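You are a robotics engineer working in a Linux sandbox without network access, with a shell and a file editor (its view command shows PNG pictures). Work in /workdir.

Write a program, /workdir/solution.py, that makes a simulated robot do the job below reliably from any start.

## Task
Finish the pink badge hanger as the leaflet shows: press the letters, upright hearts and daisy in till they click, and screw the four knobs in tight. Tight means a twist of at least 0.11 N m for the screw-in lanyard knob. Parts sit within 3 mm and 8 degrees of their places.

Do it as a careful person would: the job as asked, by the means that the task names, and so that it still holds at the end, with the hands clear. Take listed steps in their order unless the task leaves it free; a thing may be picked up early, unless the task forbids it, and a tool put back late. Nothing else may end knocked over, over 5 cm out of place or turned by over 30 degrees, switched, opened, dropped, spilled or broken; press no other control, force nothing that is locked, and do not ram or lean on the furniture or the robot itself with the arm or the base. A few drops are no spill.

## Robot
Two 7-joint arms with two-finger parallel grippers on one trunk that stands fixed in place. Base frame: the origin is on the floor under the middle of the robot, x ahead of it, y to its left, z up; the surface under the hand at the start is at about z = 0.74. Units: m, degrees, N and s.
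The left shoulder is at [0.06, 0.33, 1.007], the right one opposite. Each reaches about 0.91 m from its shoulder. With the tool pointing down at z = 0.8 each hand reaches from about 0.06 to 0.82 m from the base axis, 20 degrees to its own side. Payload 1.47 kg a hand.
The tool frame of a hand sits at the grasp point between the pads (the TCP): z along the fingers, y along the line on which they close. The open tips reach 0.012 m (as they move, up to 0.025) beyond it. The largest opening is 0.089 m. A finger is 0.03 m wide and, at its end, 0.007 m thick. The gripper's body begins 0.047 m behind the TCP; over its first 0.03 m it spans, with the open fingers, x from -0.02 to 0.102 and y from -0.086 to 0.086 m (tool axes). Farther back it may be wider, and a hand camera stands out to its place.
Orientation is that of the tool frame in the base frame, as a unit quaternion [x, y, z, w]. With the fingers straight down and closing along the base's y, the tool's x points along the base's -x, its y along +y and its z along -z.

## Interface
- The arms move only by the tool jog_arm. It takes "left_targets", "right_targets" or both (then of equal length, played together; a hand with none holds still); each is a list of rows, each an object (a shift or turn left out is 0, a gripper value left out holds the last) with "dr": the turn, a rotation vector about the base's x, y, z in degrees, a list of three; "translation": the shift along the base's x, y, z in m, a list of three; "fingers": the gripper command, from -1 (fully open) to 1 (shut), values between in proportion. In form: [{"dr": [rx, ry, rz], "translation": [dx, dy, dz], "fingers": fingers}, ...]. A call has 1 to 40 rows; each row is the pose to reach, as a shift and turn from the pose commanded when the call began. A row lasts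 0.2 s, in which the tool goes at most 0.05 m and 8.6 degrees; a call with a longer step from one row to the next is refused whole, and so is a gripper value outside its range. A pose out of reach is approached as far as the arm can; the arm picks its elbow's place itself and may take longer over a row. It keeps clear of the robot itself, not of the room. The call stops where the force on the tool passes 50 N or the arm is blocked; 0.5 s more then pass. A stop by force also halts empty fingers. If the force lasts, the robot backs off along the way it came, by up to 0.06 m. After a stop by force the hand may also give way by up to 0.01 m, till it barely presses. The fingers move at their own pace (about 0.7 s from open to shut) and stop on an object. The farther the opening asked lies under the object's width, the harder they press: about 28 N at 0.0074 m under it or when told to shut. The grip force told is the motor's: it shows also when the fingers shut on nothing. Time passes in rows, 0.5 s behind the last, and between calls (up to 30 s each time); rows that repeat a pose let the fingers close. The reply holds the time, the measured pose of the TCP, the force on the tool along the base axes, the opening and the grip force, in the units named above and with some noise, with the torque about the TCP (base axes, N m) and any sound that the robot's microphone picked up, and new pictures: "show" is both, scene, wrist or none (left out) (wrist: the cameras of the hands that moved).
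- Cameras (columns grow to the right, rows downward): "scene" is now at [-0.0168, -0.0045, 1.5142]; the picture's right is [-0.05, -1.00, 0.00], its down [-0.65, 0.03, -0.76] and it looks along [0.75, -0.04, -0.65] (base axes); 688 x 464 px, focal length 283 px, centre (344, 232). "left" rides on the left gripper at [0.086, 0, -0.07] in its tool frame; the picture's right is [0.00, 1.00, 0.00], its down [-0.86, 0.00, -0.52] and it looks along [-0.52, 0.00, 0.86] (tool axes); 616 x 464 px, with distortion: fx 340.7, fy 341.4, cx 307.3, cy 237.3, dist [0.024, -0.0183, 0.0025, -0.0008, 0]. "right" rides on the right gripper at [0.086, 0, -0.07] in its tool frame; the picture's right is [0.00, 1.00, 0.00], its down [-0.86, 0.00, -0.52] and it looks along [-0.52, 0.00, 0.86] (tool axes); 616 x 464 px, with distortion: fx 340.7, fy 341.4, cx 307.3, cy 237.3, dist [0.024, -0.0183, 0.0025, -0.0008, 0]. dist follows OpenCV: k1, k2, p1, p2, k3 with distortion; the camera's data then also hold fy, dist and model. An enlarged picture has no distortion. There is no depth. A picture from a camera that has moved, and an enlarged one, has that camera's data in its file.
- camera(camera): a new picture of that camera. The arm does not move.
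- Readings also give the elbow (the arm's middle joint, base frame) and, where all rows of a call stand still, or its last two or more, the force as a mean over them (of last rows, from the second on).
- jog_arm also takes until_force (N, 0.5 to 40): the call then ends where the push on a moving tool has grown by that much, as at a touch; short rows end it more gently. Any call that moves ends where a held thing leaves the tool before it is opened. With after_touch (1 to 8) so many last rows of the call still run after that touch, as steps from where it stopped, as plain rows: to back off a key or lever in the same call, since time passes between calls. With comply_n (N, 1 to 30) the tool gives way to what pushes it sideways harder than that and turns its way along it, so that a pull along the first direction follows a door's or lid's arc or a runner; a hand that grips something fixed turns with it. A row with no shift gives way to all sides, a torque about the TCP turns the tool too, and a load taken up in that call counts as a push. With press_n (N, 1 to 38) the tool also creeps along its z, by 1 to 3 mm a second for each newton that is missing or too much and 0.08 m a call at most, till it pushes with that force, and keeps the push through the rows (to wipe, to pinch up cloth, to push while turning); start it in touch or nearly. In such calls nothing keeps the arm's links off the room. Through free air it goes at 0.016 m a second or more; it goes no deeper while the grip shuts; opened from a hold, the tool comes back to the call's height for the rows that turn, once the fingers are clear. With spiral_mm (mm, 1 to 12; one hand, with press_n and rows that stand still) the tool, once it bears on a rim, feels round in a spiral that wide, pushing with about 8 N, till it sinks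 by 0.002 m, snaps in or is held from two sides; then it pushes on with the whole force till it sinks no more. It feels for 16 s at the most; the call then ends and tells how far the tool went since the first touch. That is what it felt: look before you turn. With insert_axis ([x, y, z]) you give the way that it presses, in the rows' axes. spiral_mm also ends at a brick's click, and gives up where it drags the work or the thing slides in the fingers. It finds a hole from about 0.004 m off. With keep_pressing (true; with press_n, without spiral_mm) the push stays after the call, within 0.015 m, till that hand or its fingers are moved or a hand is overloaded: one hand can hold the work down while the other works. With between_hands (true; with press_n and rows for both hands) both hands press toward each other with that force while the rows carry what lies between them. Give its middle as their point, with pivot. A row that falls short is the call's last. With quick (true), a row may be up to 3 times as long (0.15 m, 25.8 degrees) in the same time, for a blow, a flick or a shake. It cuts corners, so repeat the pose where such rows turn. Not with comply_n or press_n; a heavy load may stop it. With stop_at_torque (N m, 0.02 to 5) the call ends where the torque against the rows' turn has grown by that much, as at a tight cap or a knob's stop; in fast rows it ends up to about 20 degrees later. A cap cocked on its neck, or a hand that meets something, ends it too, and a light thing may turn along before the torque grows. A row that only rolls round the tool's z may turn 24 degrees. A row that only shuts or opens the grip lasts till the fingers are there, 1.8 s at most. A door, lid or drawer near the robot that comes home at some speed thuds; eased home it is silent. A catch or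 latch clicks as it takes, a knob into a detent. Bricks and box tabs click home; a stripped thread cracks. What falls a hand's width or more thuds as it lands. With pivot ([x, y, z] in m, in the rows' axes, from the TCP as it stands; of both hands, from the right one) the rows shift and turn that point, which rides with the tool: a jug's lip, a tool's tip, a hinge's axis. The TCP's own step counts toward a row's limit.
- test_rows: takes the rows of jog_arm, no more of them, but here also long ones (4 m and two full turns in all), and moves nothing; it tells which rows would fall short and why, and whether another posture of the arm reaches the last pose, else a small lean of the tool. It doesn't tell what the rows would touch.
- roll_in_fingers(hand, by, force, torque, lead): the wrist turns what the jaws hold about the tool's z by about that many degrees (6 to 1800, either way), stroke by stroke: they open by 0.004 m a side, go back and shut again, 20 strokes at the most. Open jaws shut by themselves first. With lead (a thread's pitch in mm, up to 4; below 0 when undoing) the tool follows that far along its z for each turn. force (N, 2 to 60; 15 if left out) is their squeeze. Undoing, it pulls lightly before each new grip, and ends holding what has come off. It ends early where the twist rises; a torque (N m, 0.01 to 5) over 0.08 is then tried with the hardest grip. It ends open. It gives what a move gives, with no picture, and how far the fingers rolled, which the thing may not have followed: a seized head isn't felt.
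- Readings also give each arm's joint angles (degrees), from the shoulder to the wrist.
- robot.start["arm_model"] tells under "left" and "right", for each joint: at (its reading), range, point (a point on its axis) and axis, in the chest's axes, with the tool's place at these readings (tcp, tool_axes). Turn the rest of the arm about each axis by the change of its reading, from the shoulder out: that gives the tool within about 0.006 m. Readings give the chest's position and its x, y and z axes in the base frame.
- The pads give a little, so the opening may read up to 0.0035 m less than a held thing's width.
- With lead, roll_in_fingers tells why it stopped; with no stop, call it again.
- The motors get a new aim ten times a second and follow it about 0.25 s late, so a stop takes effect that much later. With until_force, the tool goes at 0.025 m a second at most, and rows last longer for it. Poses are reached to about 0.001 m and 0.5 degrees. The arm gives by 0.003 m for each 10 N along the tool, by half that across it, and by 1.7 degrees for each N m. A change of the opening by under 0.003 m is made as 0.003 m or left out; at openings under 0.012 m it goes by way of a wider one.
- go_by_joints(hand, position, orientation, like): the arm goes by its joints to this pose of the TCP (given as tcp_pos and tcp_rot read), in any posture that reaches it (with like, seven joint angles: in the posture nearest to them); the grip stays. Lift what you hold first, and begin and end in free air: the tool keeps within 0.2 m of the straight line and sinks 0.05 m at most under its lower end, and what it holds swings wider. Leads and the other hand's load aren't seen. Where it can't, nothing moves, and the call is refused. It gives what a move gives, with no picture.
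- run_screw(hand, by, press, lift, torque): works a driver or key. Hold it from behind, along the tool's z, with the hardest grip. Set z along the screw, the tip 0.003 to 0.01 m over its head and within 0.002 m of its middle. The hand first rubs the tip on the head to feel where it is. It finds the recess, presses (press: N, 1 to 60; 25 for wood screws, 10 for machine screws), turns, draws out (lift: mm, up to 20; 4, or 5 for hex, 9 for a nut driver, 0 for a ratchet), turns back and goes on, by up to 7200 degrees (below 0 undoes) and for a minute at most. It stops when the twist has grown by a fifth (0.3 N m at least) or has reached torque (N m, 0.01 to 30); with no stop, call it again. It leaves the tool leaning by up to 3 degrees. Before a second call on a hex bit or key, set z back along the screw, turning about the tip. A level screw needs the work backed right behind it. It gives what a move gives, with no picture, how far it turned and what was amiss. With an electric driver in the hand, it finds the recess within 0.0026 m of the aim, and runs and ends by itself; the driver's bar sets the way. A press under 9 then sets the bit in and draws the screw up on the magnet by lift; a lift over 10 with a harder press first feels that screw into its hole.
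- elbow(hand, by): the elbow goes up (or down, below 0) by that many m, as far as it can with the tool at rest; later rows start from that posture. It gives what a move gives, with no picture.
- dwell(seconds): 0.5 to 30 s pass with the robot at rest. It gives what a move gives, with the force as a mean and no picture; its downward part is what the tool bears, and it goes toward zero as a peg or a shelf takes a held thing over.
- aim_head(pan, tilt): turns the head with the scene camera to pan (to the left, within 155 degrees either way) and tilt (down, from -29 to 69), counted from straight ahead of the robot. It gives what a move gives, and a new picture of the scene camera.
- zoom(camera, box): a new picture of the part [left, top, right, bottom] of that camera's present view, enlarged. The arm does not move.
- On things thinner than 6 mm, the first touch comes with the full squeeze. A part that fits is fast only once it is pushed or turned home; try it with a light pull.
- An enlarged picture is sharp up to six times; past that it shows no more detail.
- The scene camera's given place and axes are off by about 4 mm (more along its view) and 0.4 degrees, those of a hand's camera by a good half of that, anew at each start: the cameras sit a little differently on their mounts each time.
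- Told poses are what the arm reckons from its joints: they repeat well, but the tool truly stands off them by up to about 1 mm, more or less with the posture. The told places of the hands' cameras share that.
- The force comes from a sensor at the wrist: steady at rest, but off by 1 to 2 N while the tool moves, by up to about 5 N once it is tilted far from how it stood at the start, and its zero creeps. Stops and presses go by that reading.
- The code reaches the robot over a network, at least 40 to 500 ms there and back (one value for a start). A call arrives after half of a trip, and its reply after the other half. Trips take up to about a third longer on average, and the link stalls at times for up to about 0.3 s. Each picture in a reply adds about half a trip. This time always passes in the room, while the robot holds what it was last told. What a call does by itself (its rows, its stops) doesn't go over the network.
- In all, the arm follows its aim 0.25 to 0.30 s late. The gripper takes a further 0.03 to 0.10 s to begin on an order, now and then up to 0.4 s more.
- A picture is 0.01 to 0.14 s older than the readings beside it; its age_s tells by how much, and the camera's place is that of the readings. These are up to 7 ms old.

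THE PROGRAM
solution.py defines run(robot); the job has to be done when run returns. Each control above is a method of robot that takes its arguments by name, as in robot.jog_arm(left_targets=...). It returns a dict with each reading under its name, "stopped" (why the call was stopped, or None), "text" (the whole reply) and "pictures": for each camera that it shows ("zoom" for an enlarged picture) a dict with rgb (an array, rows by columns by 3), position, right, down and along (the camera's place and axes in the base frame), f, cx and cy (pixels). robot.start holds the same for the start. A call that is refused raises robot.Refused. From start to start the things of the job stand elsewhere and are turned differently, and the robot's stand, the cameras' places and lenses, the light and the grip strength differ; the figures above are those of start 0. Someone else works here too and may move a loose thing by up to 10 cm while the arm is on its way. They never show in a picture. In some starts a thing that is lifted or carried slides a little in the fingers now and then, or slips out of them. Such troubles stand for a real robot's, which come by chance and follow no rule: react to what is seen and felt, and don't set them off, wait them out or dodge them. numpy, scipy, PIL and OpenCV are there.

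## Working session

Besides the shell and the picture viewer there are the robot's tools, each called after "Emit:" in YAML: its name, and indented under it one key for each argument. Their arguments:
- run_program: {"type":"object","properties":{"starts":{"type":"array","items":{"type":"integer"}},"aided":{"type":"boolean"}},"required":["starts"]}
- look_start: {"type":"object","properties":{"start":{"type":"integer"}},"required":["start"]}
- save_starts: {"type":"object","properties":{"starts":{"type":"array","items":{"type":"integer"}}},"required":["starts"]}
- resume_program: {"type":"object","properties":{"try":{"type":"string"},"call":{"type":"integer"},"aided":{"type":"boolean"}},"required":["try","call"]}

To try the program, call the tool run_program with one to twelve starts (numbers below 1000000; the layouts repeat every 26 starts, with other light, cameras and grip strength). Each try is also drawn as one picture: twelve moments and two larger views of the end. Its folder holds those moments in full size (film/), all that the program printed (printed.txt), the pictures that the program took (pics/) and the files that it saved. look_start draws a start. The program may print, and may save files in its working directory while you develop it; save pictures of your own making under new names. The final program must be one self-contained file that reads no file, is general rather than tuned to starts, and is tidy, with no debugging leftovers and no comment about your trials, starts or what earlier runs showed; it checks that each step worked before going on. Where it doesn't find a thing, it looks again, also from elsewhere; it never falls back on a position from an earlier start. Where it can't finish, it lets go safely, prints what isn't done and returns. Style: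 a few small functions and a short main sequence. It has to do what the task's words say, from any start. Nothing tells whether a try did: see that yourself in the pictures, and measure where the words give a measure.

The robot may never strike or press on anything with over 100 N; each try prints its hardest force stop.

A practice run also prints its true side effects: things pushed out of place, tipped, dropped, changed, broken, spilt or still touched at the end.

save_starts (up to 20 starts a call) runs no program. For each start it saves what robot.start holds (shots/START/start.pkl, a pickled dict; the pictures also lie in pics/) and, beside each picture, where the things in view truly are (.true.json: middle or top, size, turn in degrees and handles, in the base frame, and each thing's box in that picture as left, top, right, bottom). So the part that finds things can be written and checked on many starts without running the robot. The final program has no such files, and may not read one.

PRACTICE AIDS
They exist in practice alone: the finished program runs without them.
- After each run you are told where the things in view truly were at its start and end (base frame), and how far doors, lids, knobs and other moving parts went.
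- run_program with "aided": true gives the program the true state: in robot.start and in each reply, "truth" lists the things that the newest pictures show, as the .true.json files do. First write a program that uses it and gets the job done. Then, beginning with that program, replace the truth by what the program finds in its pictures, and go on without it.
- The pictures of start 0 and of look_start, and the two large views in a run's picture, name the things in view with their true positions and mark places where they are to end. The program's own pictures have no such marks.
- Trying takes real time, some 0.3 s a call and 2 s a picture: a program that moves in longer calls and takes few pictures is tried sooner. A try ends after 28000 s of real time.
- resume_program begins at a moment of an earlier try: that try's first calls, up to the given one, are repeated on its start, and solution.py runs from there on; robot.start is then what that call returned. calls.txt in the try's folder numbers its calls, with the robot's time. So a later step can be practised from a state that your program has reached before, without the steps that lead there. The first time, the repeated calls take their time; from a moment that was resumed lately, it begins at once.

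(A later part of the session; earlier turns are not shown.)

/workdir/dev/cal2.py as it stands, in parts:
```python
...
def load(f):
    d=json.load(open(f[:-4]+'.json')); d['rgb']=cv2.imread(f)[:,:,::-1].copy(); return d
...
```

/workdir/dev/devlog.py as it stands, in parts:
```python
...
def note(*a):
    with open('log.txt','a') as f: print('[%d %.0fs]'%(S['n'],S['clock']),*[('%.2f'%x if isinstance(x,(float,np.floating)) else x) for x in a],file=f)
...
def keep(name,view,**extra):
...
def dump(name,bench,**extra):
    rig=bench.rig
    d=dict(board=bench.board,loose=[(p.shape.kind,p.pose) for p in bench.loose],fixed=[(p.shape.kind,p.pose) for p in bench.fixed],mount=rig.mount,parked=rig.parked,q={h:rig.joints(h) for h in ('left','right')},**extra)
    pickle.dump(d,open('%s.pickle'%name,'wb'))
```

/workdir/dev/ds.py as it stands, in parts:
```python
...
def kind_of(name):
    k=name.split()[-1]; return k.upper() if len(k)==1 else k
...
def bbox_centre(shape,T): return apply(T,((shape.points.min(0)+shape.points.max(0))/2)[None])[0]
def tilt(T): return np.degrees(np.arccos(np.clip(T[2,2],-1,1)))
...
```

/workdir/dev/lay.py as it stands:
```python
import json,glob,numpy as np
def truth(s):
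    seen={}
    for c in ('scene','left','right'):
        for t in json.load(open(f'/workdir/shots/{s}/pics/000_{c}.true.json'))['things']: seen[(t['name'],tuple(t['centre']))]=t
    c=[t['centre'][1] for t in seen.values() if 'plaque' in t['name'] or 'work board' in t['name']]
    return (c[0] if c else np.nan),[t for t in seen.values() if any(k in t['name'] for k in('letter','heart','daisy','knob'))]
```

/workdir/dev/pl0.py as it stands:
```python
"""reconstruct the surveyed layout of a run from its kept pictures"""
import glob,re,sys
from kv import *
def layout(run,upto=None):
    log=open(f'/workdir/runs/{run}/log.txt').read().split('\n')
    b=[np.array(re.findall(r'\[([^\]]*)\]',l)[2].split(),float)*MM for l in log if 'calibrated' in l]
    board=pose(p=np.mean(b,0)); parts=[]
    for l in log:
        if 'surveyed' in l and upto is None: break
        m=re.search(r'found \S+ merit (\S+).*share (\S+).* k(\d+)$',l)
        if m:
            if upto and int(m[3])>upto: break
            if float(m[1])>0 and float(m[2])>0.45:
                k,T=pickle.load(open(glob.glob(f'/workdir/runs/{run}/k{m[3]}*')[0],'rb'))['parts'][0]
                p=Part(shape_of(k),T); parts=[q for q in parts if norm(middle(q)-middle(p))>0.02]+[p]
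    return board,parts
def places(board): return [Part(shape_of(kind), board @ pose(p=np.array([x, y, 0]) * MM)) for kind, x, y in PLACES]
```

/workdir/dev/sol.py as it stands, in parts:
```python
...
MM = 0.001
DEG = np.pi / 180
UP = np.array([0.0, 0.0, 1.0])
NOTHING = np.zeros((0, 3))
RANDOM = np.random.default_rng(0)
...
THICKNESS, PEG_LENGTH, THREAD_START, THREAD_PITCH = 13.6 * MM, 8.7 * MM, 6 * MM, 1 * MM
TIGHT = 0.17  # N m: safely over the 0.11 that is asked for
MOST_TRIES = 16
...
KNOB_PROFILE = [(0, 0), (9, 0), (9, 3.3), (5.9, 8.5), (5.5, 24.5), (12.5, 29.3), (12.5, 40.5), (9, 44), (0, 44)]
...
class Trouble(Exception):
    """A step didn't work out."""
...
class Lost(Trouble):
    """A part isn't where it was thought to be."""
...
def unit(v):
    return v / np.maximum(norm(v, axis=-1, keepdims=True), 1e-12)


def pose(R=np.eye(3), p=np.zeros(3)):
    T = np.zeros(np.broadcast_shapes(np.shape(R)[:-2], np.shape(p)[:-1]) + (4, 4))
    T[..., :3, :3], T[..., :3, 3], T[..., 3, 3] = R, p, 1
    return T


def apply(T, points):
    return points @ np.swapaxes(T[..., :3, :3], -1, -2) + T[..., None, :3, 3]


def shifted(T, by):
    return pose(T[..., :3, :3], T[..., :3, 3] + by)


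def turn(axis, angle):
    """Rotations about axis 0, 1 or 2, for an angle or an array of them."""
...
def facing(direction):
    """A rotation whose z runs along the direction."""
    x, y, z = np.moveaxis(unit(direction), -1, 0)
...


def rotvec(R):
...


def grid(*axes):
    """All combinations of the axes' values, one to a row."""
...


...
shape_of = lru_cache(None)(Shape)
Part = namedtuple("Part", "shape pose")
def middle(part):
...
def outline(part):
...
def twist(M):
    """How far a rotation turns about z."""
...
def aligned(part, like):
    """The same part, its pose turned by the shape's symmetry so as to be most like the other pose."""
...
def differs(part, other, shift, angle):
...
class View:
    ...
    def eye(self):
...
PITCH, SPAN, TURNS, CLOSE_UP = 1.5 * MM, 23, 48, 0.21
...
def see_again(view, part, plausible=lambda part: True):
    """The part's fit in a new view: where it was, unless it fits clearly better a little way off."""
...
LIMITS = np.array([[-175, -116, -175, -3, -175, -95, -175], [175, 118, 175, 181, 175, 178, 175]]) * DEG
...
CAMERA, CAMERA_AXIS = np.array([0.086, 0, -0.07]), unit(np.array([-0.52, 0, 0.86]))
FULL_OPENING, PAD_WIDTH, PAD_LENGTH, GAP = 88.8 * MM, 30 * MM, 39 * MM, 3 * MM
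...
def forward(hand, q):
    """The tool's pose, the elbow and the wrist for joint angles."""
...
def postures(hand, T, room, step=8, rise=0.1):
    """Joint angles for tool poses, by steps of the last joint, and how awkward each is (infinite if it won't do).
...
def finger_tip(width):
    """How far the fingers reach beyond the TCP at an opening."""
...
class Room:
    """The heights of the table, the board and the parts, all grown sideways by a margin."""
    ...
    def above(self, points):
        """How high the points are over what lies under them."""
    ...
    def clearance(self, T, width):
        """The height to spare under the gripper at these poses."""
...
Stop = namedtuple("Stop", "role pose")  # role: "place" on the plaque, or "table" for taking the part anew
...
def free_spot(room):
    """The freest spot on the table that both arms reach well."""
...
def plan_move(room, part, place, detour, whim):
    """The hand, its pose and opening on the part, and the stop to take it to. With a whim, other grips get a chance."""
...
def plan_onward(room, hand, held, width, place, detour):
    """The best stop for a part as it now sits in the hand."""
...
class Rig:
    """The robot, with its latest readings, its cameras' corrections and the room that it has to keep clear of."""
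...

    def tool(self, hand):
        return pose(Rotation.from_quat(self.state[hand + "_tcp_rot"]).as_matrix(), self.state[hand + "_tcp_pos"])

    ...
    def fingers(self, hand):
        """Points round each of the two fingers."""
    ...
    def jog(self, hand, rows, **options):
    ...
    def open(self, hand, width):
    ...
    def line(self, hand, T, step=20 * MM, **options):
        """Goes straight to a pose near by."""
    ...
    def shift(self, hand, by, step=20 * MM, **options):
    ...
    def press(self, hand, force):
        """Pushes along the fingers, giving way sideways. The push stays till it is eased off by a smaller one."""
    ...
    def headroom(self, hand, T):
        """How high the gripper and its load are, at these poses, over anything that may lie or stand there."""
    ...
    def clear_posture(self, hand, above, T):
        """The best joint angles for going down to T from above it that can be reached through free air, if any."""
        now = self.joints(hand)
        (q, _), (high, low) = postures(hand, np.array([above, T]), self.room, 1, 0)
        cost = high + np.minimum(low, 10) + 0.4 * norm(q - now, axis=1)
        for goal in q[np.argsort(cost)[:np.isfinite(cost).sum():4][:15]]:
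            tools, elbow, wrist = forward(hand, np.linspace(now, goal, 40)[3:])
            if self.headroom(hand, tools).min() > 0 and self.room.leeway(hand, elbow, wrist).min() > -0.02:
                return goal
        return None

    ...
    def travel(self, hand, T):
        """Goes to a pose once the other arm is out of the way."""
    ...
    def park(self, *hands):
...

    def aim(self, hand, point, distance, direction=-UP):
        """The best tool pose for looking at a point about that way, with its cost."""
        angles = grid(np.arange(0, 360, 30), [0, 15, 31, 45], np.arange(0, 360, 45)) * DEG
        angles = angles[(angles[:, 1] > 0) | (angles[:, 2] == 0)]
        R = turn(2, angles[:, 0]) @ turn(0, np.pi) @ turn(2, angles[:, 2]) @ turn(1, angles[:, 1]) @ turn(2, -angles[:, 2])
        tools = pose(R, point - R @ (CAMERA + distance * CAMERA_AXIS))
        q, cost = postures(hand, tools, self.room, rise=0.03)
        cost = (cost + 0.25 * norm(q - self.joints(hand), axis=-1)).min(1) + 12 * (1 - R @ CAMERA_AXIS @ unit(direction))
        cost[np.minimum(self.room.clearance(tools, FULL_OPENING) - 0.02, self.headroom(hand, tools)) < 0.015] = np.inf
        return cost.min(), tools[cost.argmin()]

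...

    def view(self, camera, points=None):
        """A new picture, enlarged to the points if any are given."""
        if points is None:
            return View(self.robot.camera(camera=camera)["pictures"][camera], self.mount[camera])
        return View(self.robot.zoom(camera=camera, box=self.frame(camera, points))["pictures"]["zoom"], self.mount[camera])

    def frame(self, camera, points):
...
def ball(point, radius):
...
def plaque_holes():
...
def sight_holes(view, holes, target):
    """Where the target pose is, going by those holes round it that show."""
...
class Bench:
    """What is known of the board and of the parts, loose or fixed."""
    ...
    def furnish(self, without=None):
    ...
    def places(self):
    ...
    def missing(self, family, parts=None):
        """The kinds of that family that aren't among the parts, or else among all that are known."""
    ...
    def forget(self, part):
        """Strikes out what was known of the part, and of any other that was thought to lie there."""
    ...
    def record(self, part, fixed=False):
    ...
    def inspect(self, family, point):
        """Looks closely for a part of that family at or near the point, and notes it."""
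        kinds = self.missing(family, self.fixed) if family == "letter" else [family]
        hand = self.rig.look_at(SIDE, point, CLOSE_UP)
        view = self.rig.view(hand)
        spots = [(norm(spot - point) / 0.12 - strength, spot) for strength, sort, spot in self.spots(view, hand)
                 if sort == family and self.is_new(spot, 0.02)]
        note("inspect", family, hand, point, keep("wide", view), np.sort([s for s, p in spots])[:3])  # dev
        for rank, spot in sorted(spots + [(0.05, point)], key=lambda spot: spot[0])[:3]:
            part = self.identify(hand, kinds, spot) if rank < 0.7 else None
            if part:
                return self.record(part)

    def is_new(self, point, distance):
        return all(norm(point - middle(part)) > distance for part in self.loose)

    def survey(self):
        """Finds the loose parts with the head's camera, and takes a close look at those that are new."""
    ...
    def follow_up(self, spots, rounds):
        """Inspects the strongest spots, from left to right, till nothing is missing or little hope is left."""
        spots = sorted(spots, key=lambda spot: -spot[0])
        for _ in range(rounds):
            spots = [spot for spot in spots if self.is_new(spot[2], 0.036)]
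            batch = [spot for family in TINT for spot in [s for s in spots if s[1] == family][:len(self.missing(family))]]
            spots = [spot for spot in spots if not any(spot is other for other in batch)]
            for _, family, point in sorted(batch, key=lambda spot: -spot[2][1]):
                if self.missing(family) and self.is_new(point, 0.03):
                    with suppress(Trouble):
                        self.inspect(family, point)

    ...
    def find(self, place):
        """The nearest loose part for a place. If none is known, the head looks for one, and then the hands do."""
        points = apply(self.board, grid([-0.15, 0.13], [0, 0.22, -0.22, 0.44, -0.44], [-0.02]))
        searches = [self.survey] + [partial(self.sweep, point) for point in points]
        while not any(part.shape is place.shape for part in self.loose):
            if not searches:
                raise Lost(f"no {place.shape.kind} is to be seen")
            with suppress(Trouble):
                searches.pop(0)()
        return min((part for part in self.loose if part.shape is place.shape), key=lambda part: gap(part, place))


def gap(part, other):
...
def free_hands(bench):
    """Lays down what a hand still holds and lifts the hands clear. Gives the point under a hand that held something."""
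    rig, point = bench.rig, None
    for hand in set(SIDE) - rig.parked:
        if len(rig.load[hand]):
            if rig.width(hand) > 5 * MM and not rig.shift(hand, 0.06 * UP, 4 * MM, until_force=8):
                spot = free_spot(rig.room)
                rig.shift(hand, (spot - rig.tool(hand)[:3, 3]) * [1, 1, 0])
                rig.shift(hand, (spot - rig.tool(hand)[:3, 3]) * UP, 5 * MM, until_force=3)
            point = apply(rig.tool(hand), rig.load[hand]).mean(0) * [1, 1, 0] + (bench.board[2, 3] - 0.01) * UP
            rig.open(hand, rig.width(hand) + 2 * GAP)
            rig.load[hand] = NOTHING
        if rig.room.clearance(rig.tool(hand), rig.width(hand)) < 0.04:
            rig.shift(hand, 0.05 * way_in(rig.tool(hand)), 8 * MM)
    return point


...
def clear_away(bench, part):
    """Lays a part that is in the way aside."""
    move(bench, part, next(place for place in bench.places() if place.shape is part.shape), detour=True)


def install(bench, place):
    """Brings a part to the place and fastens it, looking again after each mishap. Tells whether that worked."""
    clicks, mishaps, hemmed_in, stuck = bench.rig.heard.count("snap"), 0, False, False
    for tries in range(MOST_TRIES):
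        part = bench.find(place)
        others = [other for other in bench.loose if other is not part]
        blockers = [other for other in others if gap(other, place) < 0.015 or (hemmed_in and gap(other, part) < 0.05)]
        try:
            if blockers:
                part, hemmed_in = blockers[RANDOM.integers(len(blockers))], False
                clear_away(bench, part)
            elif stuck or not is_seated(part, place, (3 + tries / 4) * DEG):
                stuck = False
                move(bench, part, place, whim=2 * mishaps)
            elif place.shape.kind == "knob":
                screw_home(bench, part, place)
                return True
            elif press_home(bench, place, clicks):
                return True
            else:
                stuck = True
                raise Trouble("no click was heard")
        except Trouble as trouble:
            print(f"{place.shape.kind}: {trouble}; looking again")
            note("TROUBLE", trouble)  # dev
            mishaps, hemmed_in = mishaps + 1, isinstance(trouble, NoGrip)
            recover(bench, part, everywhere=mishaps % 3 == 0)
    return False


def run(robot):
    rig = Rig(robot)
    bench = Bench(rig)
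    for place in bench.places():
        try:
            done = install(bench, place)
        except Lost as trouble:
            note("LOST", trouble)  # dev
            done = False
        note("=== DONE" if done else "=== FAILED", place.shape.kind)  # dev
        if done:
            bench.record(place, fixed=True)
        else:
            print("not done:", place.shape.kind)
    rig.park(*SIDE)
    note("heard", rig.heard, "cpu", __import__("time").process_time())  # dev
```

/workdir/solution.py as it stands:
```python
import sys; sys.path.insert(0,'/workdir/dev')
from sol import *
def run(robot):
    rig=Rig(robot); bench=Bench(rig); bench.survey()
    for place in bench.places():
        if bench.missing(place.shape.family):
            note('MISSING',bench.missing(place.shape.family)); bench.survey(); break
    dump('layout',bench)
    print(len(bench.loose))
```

```bash
cd /workdir; cat > src/9b_hands.py <<'E'


# ---------------------------------------------------------------- moving a part

def way_in(tool):
    """The most upward direction in which the pads slide clear of what is between them."""
    return unit(UP - tool[2, 1] * tool[:3, 1])


def over(tool, part, width):
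    """The tool's pose drawn back till its fingertips are well clear of the part."""
    up = way_in(tool)
    tips = apply(tool, grid([-PAD_WIDTH / 2, PAD_WIDTH / 2], [0], [finger_tip(width)]))
    return shifted(tool, up * (np.max(outline(part) @ up) - np.min(tips @ up) + 22 * MM))


def look_down(rig, hand, part, in_hole=False):
    """The part as the hand's camera sees it now. A knob in its hole may not show on the pale plaque: it is felt later."""
    view = rig.view(hand, ball(middle(part), 0.04))
    seen = see_again(view, part)
    note("  see", part.shape.kind, hand, "share", seen.share, "moved", (middle(seen.part) - middle(part)) / MM, rotvec(seen.part.pose @ inv(part.pose)) / DEG, keep("down", view, parts=[seen.part]))  # dev
    if seen.share > 0.45:
        return seen.part
    if in_hole and part.shape.kind == "knob":
        return part
    raise Lost(f"the {part.shape.kind} isn't where it was")


def reach_for(bench, part, hand, grip, width):
    """Brings the open fingers round the part. Gives the part as it was seen from close by."""
    rig = bench.rig
    bench.furnish()
    rig.open(hand, width + 2 * GAP)
    rig.travel(hand, over(part.pose @ grip, part, width))
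    seen = look_down(rig, hand, part)
    if differs(seen, part, 6 * MM, 10 * DEG):
        raise Lost(f"the {part.shape.kind} lies differently now")
    tool = seen.pose @ grip
    up = way_in(tool)
    tool = shifted(tool, up * np.clip(-bench.furnish(without=part).clearance(tool, width), 0, 2 * MM))
    if rig.line(hand, over(tool, seen, width), until_force=5) or rig.line(hand, tool, 3 * MM, until_force=5):
        note("  touched", (rig.tool(hand) - tool)[:3, 3] / MM)  # dev
        if norm((rig.tool(hand) - tool)[:3, 3]) > 3 * MM:
            raise Trouble(f"the fingers met something at the {part.shape.kind}")
        rig.shift(hand, 1.5 * MM * up)
    return seen


def pick(bench, part, hand, grip, width):
    """Takes the part up, with no more than a light pull if it is on the plaque. Gives it in the tool's frame."""
    rig = bench.rig
    seen = reach_for(bench, part, hand, grip, width)
    rig.open(hand, 0)
    held = Part(part.shape, inv(rig.tool(hand)) @ seen.pose)
    note("  shut", (rig.width(hand) - width) / MM, rig.state[hand + "_force"], "off", held.pose[:3, 3] / MM - inv(grip)[:3, 3] / MM)  # dev
    bench.forget(part)
    rig.load[hand] = outline(held)
    on_plaque = np.all(abs((inv(bench.board) @ seen.pose)[:2, 3]) < [0.07, 0.2])
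    if rig.shift(hand, 0.035 * UP, 4 * MM, until_force=4 if on_plaque else 10):
        let_go(bench, hand, held)
        raise Lost(f"the {part.shape.kind} didn't come up")
    return held


def see_held(rig, hand, held):
    """Measures how the part sits in the fingers."""
    if rig.width(hand) < 5 * MM:
        raise Lost(f"the {held.shape.kind} isn't in the fingers")
    tool = rig.tool(hand)
    part = Part(held.shape, tool @ held.pose)

    def between_pads(other):
        across = apply(inv(tool), outline(other))[:, 1]
        rolled = abs(abs(other.pose[:3, 2] @ tool[:3, 1]) - abs(part.pose[:3, 2] @ tool[:3, 1]))
        return rolled < 0.5 and min(-across.min(), across.max()) > rig.width(hand) / 2 - 3 * MM

    view = rig.view(hand, ball(middle(part), 0.04))
    seen = see_again(view, part, between_pads)
    note("  held", seen.share, "shift", (middle(seen.part) - middle(part)) @ tool[:3, :3] / MM, "turn", rotvec(seen.part.pose @ inv(part.pose)) @ tool[:3, :3] / DEG, keep("held", view, parts=[seen.part]))  # dev
    held = Part(held.shape, inv(tool) @ seen.part.pose)
    rig.load[hand] = outline(held)
    return held


def insert(bench, hand, held, place):
    """Lowers the pegs into their holes, feeling round if they land beside them. Tells whether they went in."""
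    rig = bench.rig
    target = Part(held.shape, sight_holes(rig.view(hand), apply(bench.board, plaque_holes()), place.pose))
    home = aligned(target, rig.tool(hand) @ held.pose).pose @ inv(held.pose)
    enough = THREAD_START + MM if held.shape.kind == "knob" else 4.5 * MM

    def left():
        return rig.tool(hand)[2, 3] - home[2, 3]

    if not rig.line(hand, shifted(home, 12 * MM * UP), 5 * MM, until_force=5):
        rig.line(hand, shifted(home, -MM * UP), 0.8 * MM, until_force=3)
    note("  holes", (target.pose - place.pose)[:3, 3] / MM, "touch", (rig.tool(hand) - home)[:3, 3] / MM)  # dev
    if enough < left() < PEG_LENGTH - 2 * MM:
        rig.line(hand, shifted(home, -MM * UP), 0.5 * MM, until_force=7)
        note("  pushed", (rig.tool(hand) - home)[:3, 3] / MM)  # dev
    if enough < left() < PEG_LENGTH + 2.5 * MM:
        rig.jog(hand, [{}] * 2, press_n=9, spiral_mm=3, insert_axis=[0, 0, -1])
        note("  spiral", (rig.tool(hand) - home)[:3, 3] / MM, rig.state["stopped"])  # dev
    return left() < enough


def let_go(bench, hand, held):
    """Opens the fingers and draws them back. Gives the part where it was left."""
    rig = bench.rig
    part, width = Part(held.shape, rig.tool(hand) @ held.pose), rig.width(hand) + 2 * GAP + MM
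    rig.open(hand, width)
    rig.load[hand] = NOTHING
    rig.line(hand, over(rig.tool(hand), part, width), 8 * MM)
    return part


def set_down(bench, hand, held, stop):
    """Lays the part on the table, or lets it go just over it where the fingers can't get lower, and looks at it."""
    rig = bench.rig
    tool = stop.pose @ inv(held.pose)
    tool = shifted(tool, UP * max(-rig.room.clearance(tool, rig.width(hand)), 0.5 * MM))
    rig.travel(hand, shifted(tool, 0.015 * UP))
    rig.line(hand, tool, 2 * MM, until_force=3)
    if not bench.inspect(held.shape.family, middle(let_go(bench, hand, held))):
        raise Lost(f"the {held.shape.kind} isn't where it was laid")


def move(bench, part, place, detour=False, whim=0):
    """Takes a part into its holes, or else to where a better grip can be had. Plans anew if it slides in the fingers."""
    rig, goal, misses = bench.rig, Stop("place", place.pose), 0
    dump("plan%03d" % rig.state["clock"], bench, part=(part.shape.kind, part.pose), place=place.pose)  # dev
    hand, grip, width, stop = plan_move(bench.furnish(without=part), part, goal, detour, whim)
    note("MOVE", part.shape.kind, hand, "to", stop.role, "pick z", (part.pose @ grip)[:3, 2], "put z", (stop.pose @ grip)[:3, 2], "w", width / MM)  # dev
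    held, planned = pick(bench, part, hand, grip, width), Part(part.shape, inv(grip))
    for _ in range(8):
        held = see_held(rig, hand, held)
        if misses == 2 or differs(held, planned, 4 * MM, 6 * DEG):
            planned, stop = held, plan_onward(rig.room, hand, held, rig.width(hand), goal, detour or misses >= 2)
        if stop.role == "table":
            return set_down(bench, hand, held, stop)
        hover = shifted(stop.pose, 22 * MM * UP)
        if differs(Part(held.shape, hover), Part(held.shape, rig.tool(hand) @ held.pose), 8 * MM, 8 * DEG):
            rig.travel(hand, hover @ inv(held.pose))
        elif insert(bench, hand, held, stop):
            return bench.record(look_down(rig, hand, let_go(bench, hand, held), in_hole=True))
        else:
            misses += 1
            rig.shift(hand, 14 * MM * UP, 4 * MM)
    raise Trouble(f"the {part.shape.kind} wouldn't go in")


# ---------------------------------------------------------------- fastening a part

def is_seated(part, place, turn_allowed=np.pi):
    """Whether the part stands in the place's holes, turned by no more than is allowed."""
    T = inv(place.pose) @ aligned(part, place.pose).pose
    height, lean = (THREAD_START + 3 * MM, 15 * DEG) if part.shape.kind == "knob" else (5.5 * MM, 8 * DEG)
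    note("  seat?", T[:3, 3] / MM, "lean", np.arccos(T[2, 2]) / DEG, "twist", twist(T) / DEG) if norm(T[:3, 3]) < 0.02 else None  # dev
    return norm(T[:2, 3]) < 7 * MM and T[2, 3] < height and T[2, 2] > np.cos(lean) and abs(twist(T)) < turn_allowed


def from_above(rig, place, part, yaws, height):
    """The handiest hand, and its pose straight over the part in its place, at one of these turns and that high."""
    foot = np.r_[part.pose[:2, 3], place.pose[2, 3]]
    tools = pose(place.pose[:3, :3] @ turn(2, yaws) @ turn(0, np.pi), foot + height * UP)
    costs = {hand: (cost + 0.25 * norm(q - rig.joints(hand), axis=-1)).min(1) + 3 * (hand in rig.parked)
             for hand in SIDE for q, cost in [postures(hand, tools, rig.room)]}
    hand = min(costs, key=lambda hand: costs[hand].min())
    return hand, tools[costs[hand].argmin()]


def feel_top(rig, place, part):
    """Sets the fingertips on a part, over its pegs. Gives the hand, and how far the part stands over its home."""
    span = np.ptp(part.shape.pegs, axis=0)
    width = max(norm(span) - 7 * MM, 0)
    yaws = np.arctan2(span[1], span[0]) + np.array([0.5, -0.5]) * np.pi if span.any() else np.arange(8) * np.pi / 4
    hand, tool = from_above(rig, place, part, yaws, part.shape.points[:, 2].max() + finger_tip(width))
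    rig.travel(hand, shifted(tool, 0.028 * UP))
    rig.open(hand, width)
    if not rig.line(hand, shifted(tool, -6 * MM * UP), 2 * MM, until_force=3):
        raise Lost(f"the {part.shape.kind} isn't in its place")
    note("  fingertips at", (rig.tool(hand) - tool)[:3, 3] / MM, hand)  # dev
    return hand, rig.tool(hand)[2, 3] - tool[2, 3]


def press_home(rig, place, part, clicks):
    """Presses on the part till that many clicks have been heard in all. Tells whether they have."""
    hand, _ = feel_top(rig, place, part)
    for force in (24, 31, 37):
        rig.press(hand, force)
        note("  pressed", force, rig.state[hand + "_force"], rig.state.get("heard"))  # dev
        if rig.clicks() >= clicks:
            break
    rig.press(hand, 1)
    rig.shift(hand, 0.03 * UP, 8 * MM)
    return rig.clicks() >= clicks


def grip_knob(rig, place, knob):
    """Shuts the fingers on the knob's head from straight above. Gives the hand and the knob as it stands in it."""
    width = 2 * KNOB_PROFILE[5][0] * MM
    height = knob.pose[2, 3] - place.pose[2, 3] + 25 * MM + finger_tip(width)
    hand, tool = from_above(rig, place, knob, np.arange(8) * np.pi / 4, height)
    rig.open(hand, width + 4 * GAP)
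    rig.travel(hand, over(tool, knob, width))
    seen = look_down(rig, hand, knob, in_hole=True)
    tool = shifted(tool, (seen.pose - knob.pose)[:3, 3])
    if (not is_seated(seen, place) or rig.line(hand, over(tool, seen, width), until_force=5)
            or rig.line(hand, tool, 3 * MM, until_force=5)):
        raise Trouble("the fingers don't get round the knob")
    rig.open(hand, 0)
    note("  knob gripped", rig.width(hand) / MM, rig.state[hand + "_force"])  # dev
    if rig.width(hand) < width - 5 * MM:
        raise Lost("the knob isn't in its place")
    return hand, Part(knob.shape, inv(tool) @ seen.pose)


def screw_home(bench, place, knob):
    """Rolls the knob down till the twist says that it is tight, and feels whether it is down on the plaque."""
    rig = bench.rig
    hand, held = grip_knob(rig, place, knob)
    for _ in range(5):
        stopped = rig.call("roll_in_fingers", hand=hand, by=1080, lead=THREAD_PITCH / MM, torque=TIGHT)
        note("  rolled", rig.state.get("fingers rolled"), stopped, rig.state[hand + "_force"], rig.state.get("heard"))  # dev
        tight = "rose to the torque" in str(stopped) and rig.state["fingers rolled"] < 20
        if tight:
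            break
    knob = Part(knob.shape, pose(place.pose[:3, :3], let_go(bench, hand, held).pose[:3, 3]))
    hand, height = feel_top(rig, place, knob)
    rig.shift(hand, 0.03 * UP, 8 * MM)
    if height > 3 * MM and tight:
        hand, held = grip_knob(rig, place, Part(knob.shape, shifted(place.pose, height * UP)))
        rig.call("roll_in_fingers", hand=hand, by=-1080, lead=-THREAD_PITCH / MM)
        let_go(bench, hand, held)
    if height > 3 * MM or not tight:
        raise Trouble("the knob isn't down tight")
E
cat > src/9c_main.py <<'E'


# ---------------------------------------------------------------- the job

def free_hands(bench):
    """Lays down what a hand still holds and lifts the hands clear. Gives the point under a hand that held something."""
    rig, point = bench.rig, None
    for hand in set(SIDE) - rig.parked:
        if len(rig.load[hand]):
            if rig.width(hand) > 5 * MM:
                spot = free_spot(rig.room)
                rig.shift(hand, max(0.015 - rig.headroom(hand, rig.tool(hand)), 0) * UP, until_force=5)
                rig.shift(hand, (spot - apply(rig.tool(hand), rig.load[hand]).mean(0)) * [1, 1, 0], until_force=5)
                rig.shift(hand, (spot - rig.tool(hand)[:3, 3]) * UP, 5 * MM, until_force=3)
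            point = np.r_[apply(rig.tool(hand), rig.load[hand]).mean(0)[:2], bench.board[2, 3] - 0.01]
            rig.open(hand, rig.width(hand) + 2 * GAP)
            rig.load[hand] = NOTHING
        if rig.headroom(hand, rig.tool(hand)) < 0:
            rig.shift(hand, 0.04 * way_in(rig.tool(hand)), 8 * MM)
    return point


def recover(bench, part, trouble):
    """Frees the hands and finds out what has become of the part."""
    with suppress(Trouble):
        point = free_hands(bench)
        if isinstance(trouble, Lost):
            bench.forget(part)
        bench.furnish()
        bench.inspect(part.shape.family, middle(part) if point is None else point)
    with suppress(Trouble):
        if bench.missing(part.shape.family):
            bench.survey()


def clear_away(bench, part):
    """Lays a part that is in the way aside."""
    move(bench, part, next(place for place in bench.places() if place.shape is part.shape), detour=True)


def install(bench, place):
    """Brings a part to the place and fastens it, looking again after each mishap. Tells whether that worked."""
    clicks, mishaps, hemmed_in, stuck = bench.rig.clicks() + 1, 0, False, False
    for tries in range(MOST_TRIES):
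        part = bench.find(place)
        if part is None:
            break
        blockers = [other for other in bench.loose if other is not part
                    and min(gap(other, place), gap(other, part) if hemmed_in else 1) < (0.05 if hemmed_in else 0.015)]
        try:
            if blockers:
                part, hemmed_in = blockers[RANDOM.integers(len(blockers))], False
                clear_away(bench, part)
            elif stuck or not is_seated(part, place, (3 + tries / 4) * DEG):
                stuck = False
                move(bench, part, place, whim=2 * mishaps)
            elif place.shape.kind == "knob":
                screw_home(bench, place, part)
                return True
            elif press_home(bench.rig, place, part, clicks):
                return True
            else:
                stuck = True
                raise Trouble("no click was heard")
        except Trouble as trouble:
            print(f"{place.shape.kind}: {trouble}; looking again")
            note("TROUBLE", trouble)  # dev
            mishaps, hemmed_in = mishaps + 1, isinstance(trouble, NoGrip)
            recover(bench, part, trouble)
    return False


def run(robot):
    rig = Rig(robot)
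    bench = Bench(rig)
    for place in bench.places():
        done = install(bench, place)
        note("=== DONE" if done else "=== FAILED", place.shape.kind)  # dev
        if done:
            bench.record(place, fixed=True)
        else:
            print("not done:", place.shape.kind)
    rig.park(*SIDE)
    note("heard", rig.heard, "cpu", __import__("time").process_time())  # dev
E
python - <<'E'
def sub(f,a,b):
    s=open(f).read(); assert s.count(a)==1,(f,a,s.count(a)); open(f,'w').write(s.replace(a,b))
f='src/7_rig.py'
sub(f,'''    def tool(self, hand):''','''    def clicks(self):
        """How many parts have been heard to click in and stay in."""
        return self.heard.count("snap") - self.heard.count("pop")

    def tool(self, hand):''')
s=open(f).read()
i=s.index('    def aim('); j=s.index('    def view(')
s=s[:i]+'''    def aims(self, hand, point, distance, direction):
        """Tool poses for looking at a point about that way, each with its cost and the hand."""
        angles = grid(np.arange(0, 360, 30), [0, 15, 31, 45], np.arange(0, 360, 45)) * DEG
        angles = angles[(angles[:, 1] > 0) | (angles[:, 2] == 0)]
        R = turn(2, angles[:, 0]) @ turn(0, np.pi) @ turn(2, angles[:, 2]) @ turn(1, angles[:, 1]) @ turn(2, -angles[:, 2])
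        tools = pose(R, point - R @ (CAMERA + distance * CAMERA_AXIS))
        q, cost = postures(hand, tools, self.room, rise=0.05)
        cost = (cost + 0.25 * norm(q - self.joints(hand), axis=-1)).min(1) + 12 * (1 - R @ CAMERA_AXIS @ unit(direction))
        good = np.isfinite(cost) & (self.room.clearance(tools, FULL_OPENING) > 35 * MM) & (self.headroom(hand, tools) > 0)
        return [(c + (hand in self.parked), hand, tool) for c, tool in zip(cost[good], tools[good])]

    def look_at(self, hands, point, distance, direction=-UP):
        """Brings the handiest of these hands' cameras over a point."""
        aims = sorted((aim for hand in hands for aim in self.aims(hand, point, distance, direction)), key=lambda aim: aim[0])
        for _, hand, tool in aims[:12:3]:
            with suppress(Trouble):
                self.travel(hand, tool)
                self.open(hand, FULL_OPENING)
                return hand
        raise Trouble("no hand's camera gets there")

'''+s[j:]
open(f,'w').write(s)
f='src/9a_job.py'
sub(f,'''            if part:
                return self.record(part)

    def is_new(self, point, distance):
        return all(norm(point - middle(part)) > distance for part in self.loose)''','''            if part:
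                self.record(part)
                return part
        return None

    def is_new(self, family, point, distance):
        return all(norm(point - middle(part)) > (distance if part.shape.family == family else 0.012) for part in self.loose)''')
sub(f,'self.is_new(spot, 0.02)','self.is_new(family, spot, 0.02)')
sub(f,'self.is_new(spot[2], 0.036)','self.is_new(*spot[1:], 0.036)')
sub(f,'self.is_new(point, 0.03)','self.is_new(family, point, 0.03)')
sub(f,'''                raise Lost(f"no {place.shape.kind} is to be seen")''','''                return None''')
sub(f,'''"""The nearest loose part for a place. If none is known, the head looks for one, and then the hands do."""''','''"""The nearest loose part for a place, if any is to be found. If none is known, head and hands look for one."""''')
E
cat > dev/fake.py <<'E'
"""kinematic stand-in for the robot: runs the real planning/travel code against a known layout"""
import sys,glob,pickle,time,collections,io,contextlib
import sol
from ds import *
LOG=[]
def lognote(*a): LOG.append(' '.join('%.2f'%x if isinstance(x,(float,np.floating)) else str(x) for x in a))
sol.note=lognote; sol.trace=lambda *a:None; sol.keep=lambda *a,**k:''; sol.dump=lambda *a,**k:None
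def track(hand,q,T):
    for _ in range(30):
        Ts=forward(hand,q+np.vstack([np.zeros(7),1e-5*np.eye(7)]))[0]
        e=np.r_[T[:3,3]-Ts[0,:3,3],0.3*rotvec(T[:3,:3]@Ts[0,:3,:3].T)]
        if norm(e)<1e-5: break
        J=np.c_[(Ts[1:,:3,3]-Ts[0,:3,3]),0.3*rotvec(Ts[1:,:3,:3]@Ts[0,:3,:3].T)].T/1e-5
        q=np.clip(q+J.T@np.linalg.solve(J@J.T+1e-5*np.eye(6),e),*LIMITS)
    return q,norm(e)
class FakeRig(Rig):
    def __init__(s,q):
        s.q=dict(q); s.w=dict.fromkeys(SIDE,FULL_OPENING); s.load=dict.fromkeys(SIDE,NOTHING); s.parked=set(); s.heard=''; s.state=collections.defaultdict(float); s.calls=0; s.grab=0.02; s.short=0
    def tool(s,h): return forward(h,s.q[h])[0]
    def joints(s,h): return s.q[h]
    def width(s,h): return s.w[h]
    def view(s,*a): return None
    def call(s,control,**a):
        s.calls+=1
        if control=='go_by_joints': s.q[a['hand']]=np.array(a['like'])*DEG
        elif control=='jog_arm':
            h='left' if 'left_targets' in a else 'right'; T=s.tool(h)
            for r in a[h+'_targets']:
                if 'fingers' in r: s.w[h]=FULL_OPENING*(1-r['fingers'])/2 if r['fingers']<1 else s.grab
                if 'dr' in r:
                    s.q[h],e=track(h,s.q[h],pose(Rotation.from_rotvec(np.array(r['dr'])*DEG).as_matrix()@T[:3,:3],T[:3,3]+r['translation']))
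                    if e>0.002: s.short+=1; lognote('SHORT',e,s.q[h]/DEG); return 'fell short'
        return None
def rests(shape):
    centre=shape.corner+np.argwhere(shape.solid).mean(0)*shape.CELL; hull=ConvexHull(shape.points-centre); corners=hull.points[hull.vertices]
    nudges=np.vstack([turn(2,np.arange(16)*np.pi/8)@turn(1,l*DEG)@UP for l in (3,6,10)]); ups=[]
    for *d,level in hull.equations[np.argsort(-hull.equations[:,3])]:
        u=-np.array(d)
        if (corners@facing(u)@-nudges.T).max(0).min()>-level*(1 if shape.rings else 0.99) and all(np.max(shape.twins[:,:3,:3]@u@v)<0.97 for v in ups): ups.append(u)
    return ups
rests=lru_cache(None)(rests)
def drop_on(room,part):
    return Part(part.shape,shifted(part.pose,-room.above(outline(part)).min()*UP))
def settle(part,room):
    up=part.pose[2,:3]; ups=[t[:3,:3]@u for u in rests(part.shape) for t in part.shape.twins]
    if up[2]>0.6 and part.shape.rings: ups=[u for u in ups if u[2]>0.6]
    u=max(ups,key=lambda u:u@up); w=part.pose[:3,:3]@u; ax=np.cross(w,UP); R=Rotation.from_rotvec(unit(ax)*np.arccos(np.clip(w[2],-1,1))).as_matrix()@part.pose[:3,:3]
    return drop_on(room,Part(part.shape,pose(R,middle(part)-R@part.shape.centre)))
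class FakeBench(Bench):
    def __init__(s,rig,board,parts): s.rig,s.board,s.loose,s.fixed=rig,board,list(parts),[]; s.furnish(); s.left=None
    def survey(s): s.rig.park(*SIDE)
    def sweep(s,p): pass
    def inspect(s,family,point):
        h=s.rig.look_at(SIDE,point,CLOSE_UP); a=RANDOM.uniform(0,6.3); s.rig.look_at([h],point,CLOSE_UP,np.array([.7*np.cos(a),.7*np.sin(a),-1]))
        if s.left is not None: p=settle(s.left,s.rig.room); s.left=None; s.record(p); return p
        return True
_let_go,_pick=sol.let_go,sol.pick
def let_go(bench,hand,held):
    p=_let_go(bench,hand,held); bench.left=p if p.pose[0,3]<0.47 else None; return p
def pick(bench,part,hand,grip,width): bench.rig.grab=width; lognote('PICK',part.shape.kind,middle(part),int(tilt(part.pose))); return _pick(bench,part,hand,grip,width)
def insert(bench,hand,held,place): bench.rig.shift(hand,-0.022*UP); return True
def feel(rig,place,part):
    rig.grab=0
    try: return _feel(rig,place,part)
    except Lost: return next(iter(set(SIDE)-rig.parked)),0
_feel=sol.feel_top
def press_home(rig,place,part,clicks): feel(rig,place,part); return True
def screw_home(bench,place,knob): bench.rig.grab=0.025; h,held=sol.grip_knob(bench.rig,place,knob); _let_go(bench,h,held); feel(bench.rig,place,knob)
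sol.let_go,sol.pick,sol.insert,sol.press_home,sol.screw_home=let_go,pick,insert,press_home,screw_home
sol.look_down=lambda rig,hand,part,in_hole=False:part
sol.see_held=lambda rig,hand,held:held
def parked_q(room):
    q={}
    for h in SIDE:
        Q,c=postures(h,pose(turn(2,SIDE[h]*np.pi/2)@turn(0,np.pi),[0.33,0.43 if h=='left' else room.wall+0.25,1.0]),room,1,0); q[h]=Q[c.argmin()]
    return q
def play(board,parts,look=True):
    LOG.clear(); rig=FakeRig(parked_q(Room(board,parts))); bench=FakeBench(rig,board,parts); failed=[]
    for p in sorted(parts,key=lambda p:-p.pose[1,3]) if look else []:
        try: bench.inspect(p.shape.family,middle(p))
        except Trouble as e: lognote('TROUBLE look',e,middle(p))
    with contextlib.redirect_stdout(io.StringIO()):
        for place in bench.places():
            if not any(p.shape is place.shape for p in bench.loose): continue
            if install(bench,place): bench.record(place,fixed=True)
            else: failed.append(place.shape.kind)
    return failed,rig
def layouts():
    return pickle.load(open('/workdir/dev/layouts.pickle','rb'))
if __name__=='__main__':
    sol.MOST_TRIES=6; L=layouts()
    for s in (map(int,sys.argv[1:]) if sys.argv[1:] else sorted(L)):
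        t=time.time(); board,parts=L[s]; failed,rig=play(board,[Part(shape_of(k),T) for k,T in parts])
        print(s,'parts',len(parts),'failed',failed,'moves',sum(l.startswith('MOVE') for l in LOG),'calls',rig.calls,'short',rig.short,'%.0fs'%(time.time()-t),dict(collections.Counter(l[8:70] for l in LOG if l.startswith('TROUBLE'))),flush=True)
        open('/tmp/fake%d.log'%s,'w').write('\n'.join(LOG))
E
./build.sh; cd dev; sed -n 1,40p ev1.py; cat > mklay.py <<'E'
"""collects the parts' poses of all 26 layouts from surveys and dataset fits"""
from pl0 import *
from lay import truth
import os
L=pickle.load(open('layouts.pickle','rb')) if os.path.exists('layouts.pickle') else {}
def add(s,board,parts):
    c,T=truth(s%26); b,have=L.get(s%26,(board,[])); have=list(have)
    for p in parts:
        near=[t for t in T if norm(bbox_centre(*p)-t['centre'])<0.005 and kind_of(t['name'])==p.shape.kind]
        if (near or (len(T)<13 and 0.74<middle(p)[2]<0.775 and len(have)<13)) and all(norm(middle(p)-middle(Part(shape_of(k),M)))>0.012 for k,M in have): have.append((p.shape.kind,p.pose))
    L[s%26]=(b,have)
for d in sorted(glob.glob('/workdir/runs/01[3-9]_start*')+glob.glob('/workdir/runs/02*_start*')):
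    s=int(d.split('start')[1])
    if not os.path.exists(d+'/log.txt'): continue
    try: add(s,*layout(d.split('/')[-1]))
    except Exception as e: print(d,e)
pickle.dump(L,open('layouts.pickle','wb')); print({s:len(L[s][1]) for s in sorted(L)},'missing',[s for s in range(26) if s not in L])
E
python mklay.py
```

```text
from ds import *
from mos import mosaic
starts=[int(a) for a in sys.argv[1:]] or S007
rng=np.random.default_rng(0); bad=[];lab=[];out={};t0=time.time();n=0;errs=[];gaps=[]
for s,i,t,V in dataset(starts):
    k=kind_of(t['name']); kinds=LETTERS if k in LETTERS else (k,)
    p=np.array(t['centre'])+rng.normal(0,0.004,3)+[0,0,0.003]
    r=recognise(rough_parts(kinds,V[0],p,10),V[:1])
    r=recognise([f.part for f in r[:4]]+rough_parts(kinds,V[1],middle(r[0].part) if r[0].share>.6 else p,8),V); n+=1
    m,sh,(S,T)=r[0]; kk=S.kind
    e=(bbox_centre(S,T)-t['centre'])*1000; dt=tilt(T)-t['tilt']
    gap=m-max([x.merit for x in r if differs(x.part,r[0].part,5*MM,.2)]+[0]); errs.append(np.r_[e,dt,sh]); gaps.append(gap)
    if kk!=k or norm(e)>4 or abs(dt)>3 or sh<0.65 or gap<8:
        print(s,i,k,kk,'err',e.round(1),'tilt',t['tilt'],round(tilt(T),1),'merit %.0f share %.2f gap %.0f'%(m,sh,gap))
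errs=np.array(errs); print(n,(time.time()-t0)/n,'s each; median',np.median(errs,0),'mad',np.median(abs(errs-np.median(errs,0)),0),np.percentile(gaps,[5,10,25,50]))
{0: 13, 2: 13, 3: 13, 4: 13, 5: 13, 6: 13, 7: 13, 9: 12, 12: 13, 13: 12, 15: 12, 16: 13, 17: 13, 18: 13, 19: 13, 21: 13, 22: 13, 25: 13} missing [1, 8, 10, 11, 14, 20, 23, 24]
```

```bash
cd /workdir; ls; ls dev src runs | head -150; wc -l src/*.py; cat build.sh
```

```text
build.sh
dev
pics
runs
shots
solution.py
src
start0
tab.py
v
dev:
__pycache__
ba0.py
ba1.py
bot0.py
cal007.pickle
cal2.py
cmp.py
devlog.py
ds.py
e1.txt
ev1.py
ev1_1.txt
ev1_2.txt
ev2.py
fake.py
fit1.pickle
fit2.pickle
fix_005_start0.npy
fix_005_start7.npy
kin.py
kv.py
lay.py
layouts.pickle
mklay.py
mos.py
outl.py
outl0.pickle
pl0.py
sc.py
show.py
sol.py
src_bak1
src_bak2
t.py
vis.py

runs:
002_start1
004_start0
005_start0
005_start7
006_start7
007_start0
007_start1
007_start10
007_start11
007_start13
007_start14
007_start20
007_start22
007_start25
007_start3
007_start5
007_start8
008_start0
008_start5
009_start0
009_start25
010_start0
010_start25
011_start0
012_start0
013_start0
013_start13
013_start22
013_start25
013_start3
013_start5
014_start28
014_start30
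014_start32
014_start33
014_start35
014_start38
014_start41
014_start42
014_start43
014_start44
014_start45
014_start47

src:
1_head.py
2_outlines.py
3_shapes.py
4_vision.py
5_arm.py
6_plan.py
7_rig.py
8_board.py
9_survey.py
9a_job.py
9b_hands.py
9c_main.py
   60 src/1_head.py
   55 src/2_outlines.py
  181 src/3_shapes.py
  218 src/4_vision.py
  122 src/5_arm.py
  154 src/6_plan.py
  157 src/7_rig.py
   88 src/8_board.py
   41 src/9_survey.py
  159 src/9a_job.py
  236 src/9b_hands.py
   84 src/9c_main.py
 1555 total
#!/bin/bash
# no flag: dev/sol.py ; -s: dev build as solution.py ; -f: final build (dev lines stripped)
cd /workdir; export LC_ALL=C
cat src/[0-9]*.py > dev/sol.py
[ "$1" = "-s" ] && cp dev/sol.py solution.py
[ "$1" = "-f" ] && grep -v '# dev$' dev/sol.py > solution.py
exit 0
```

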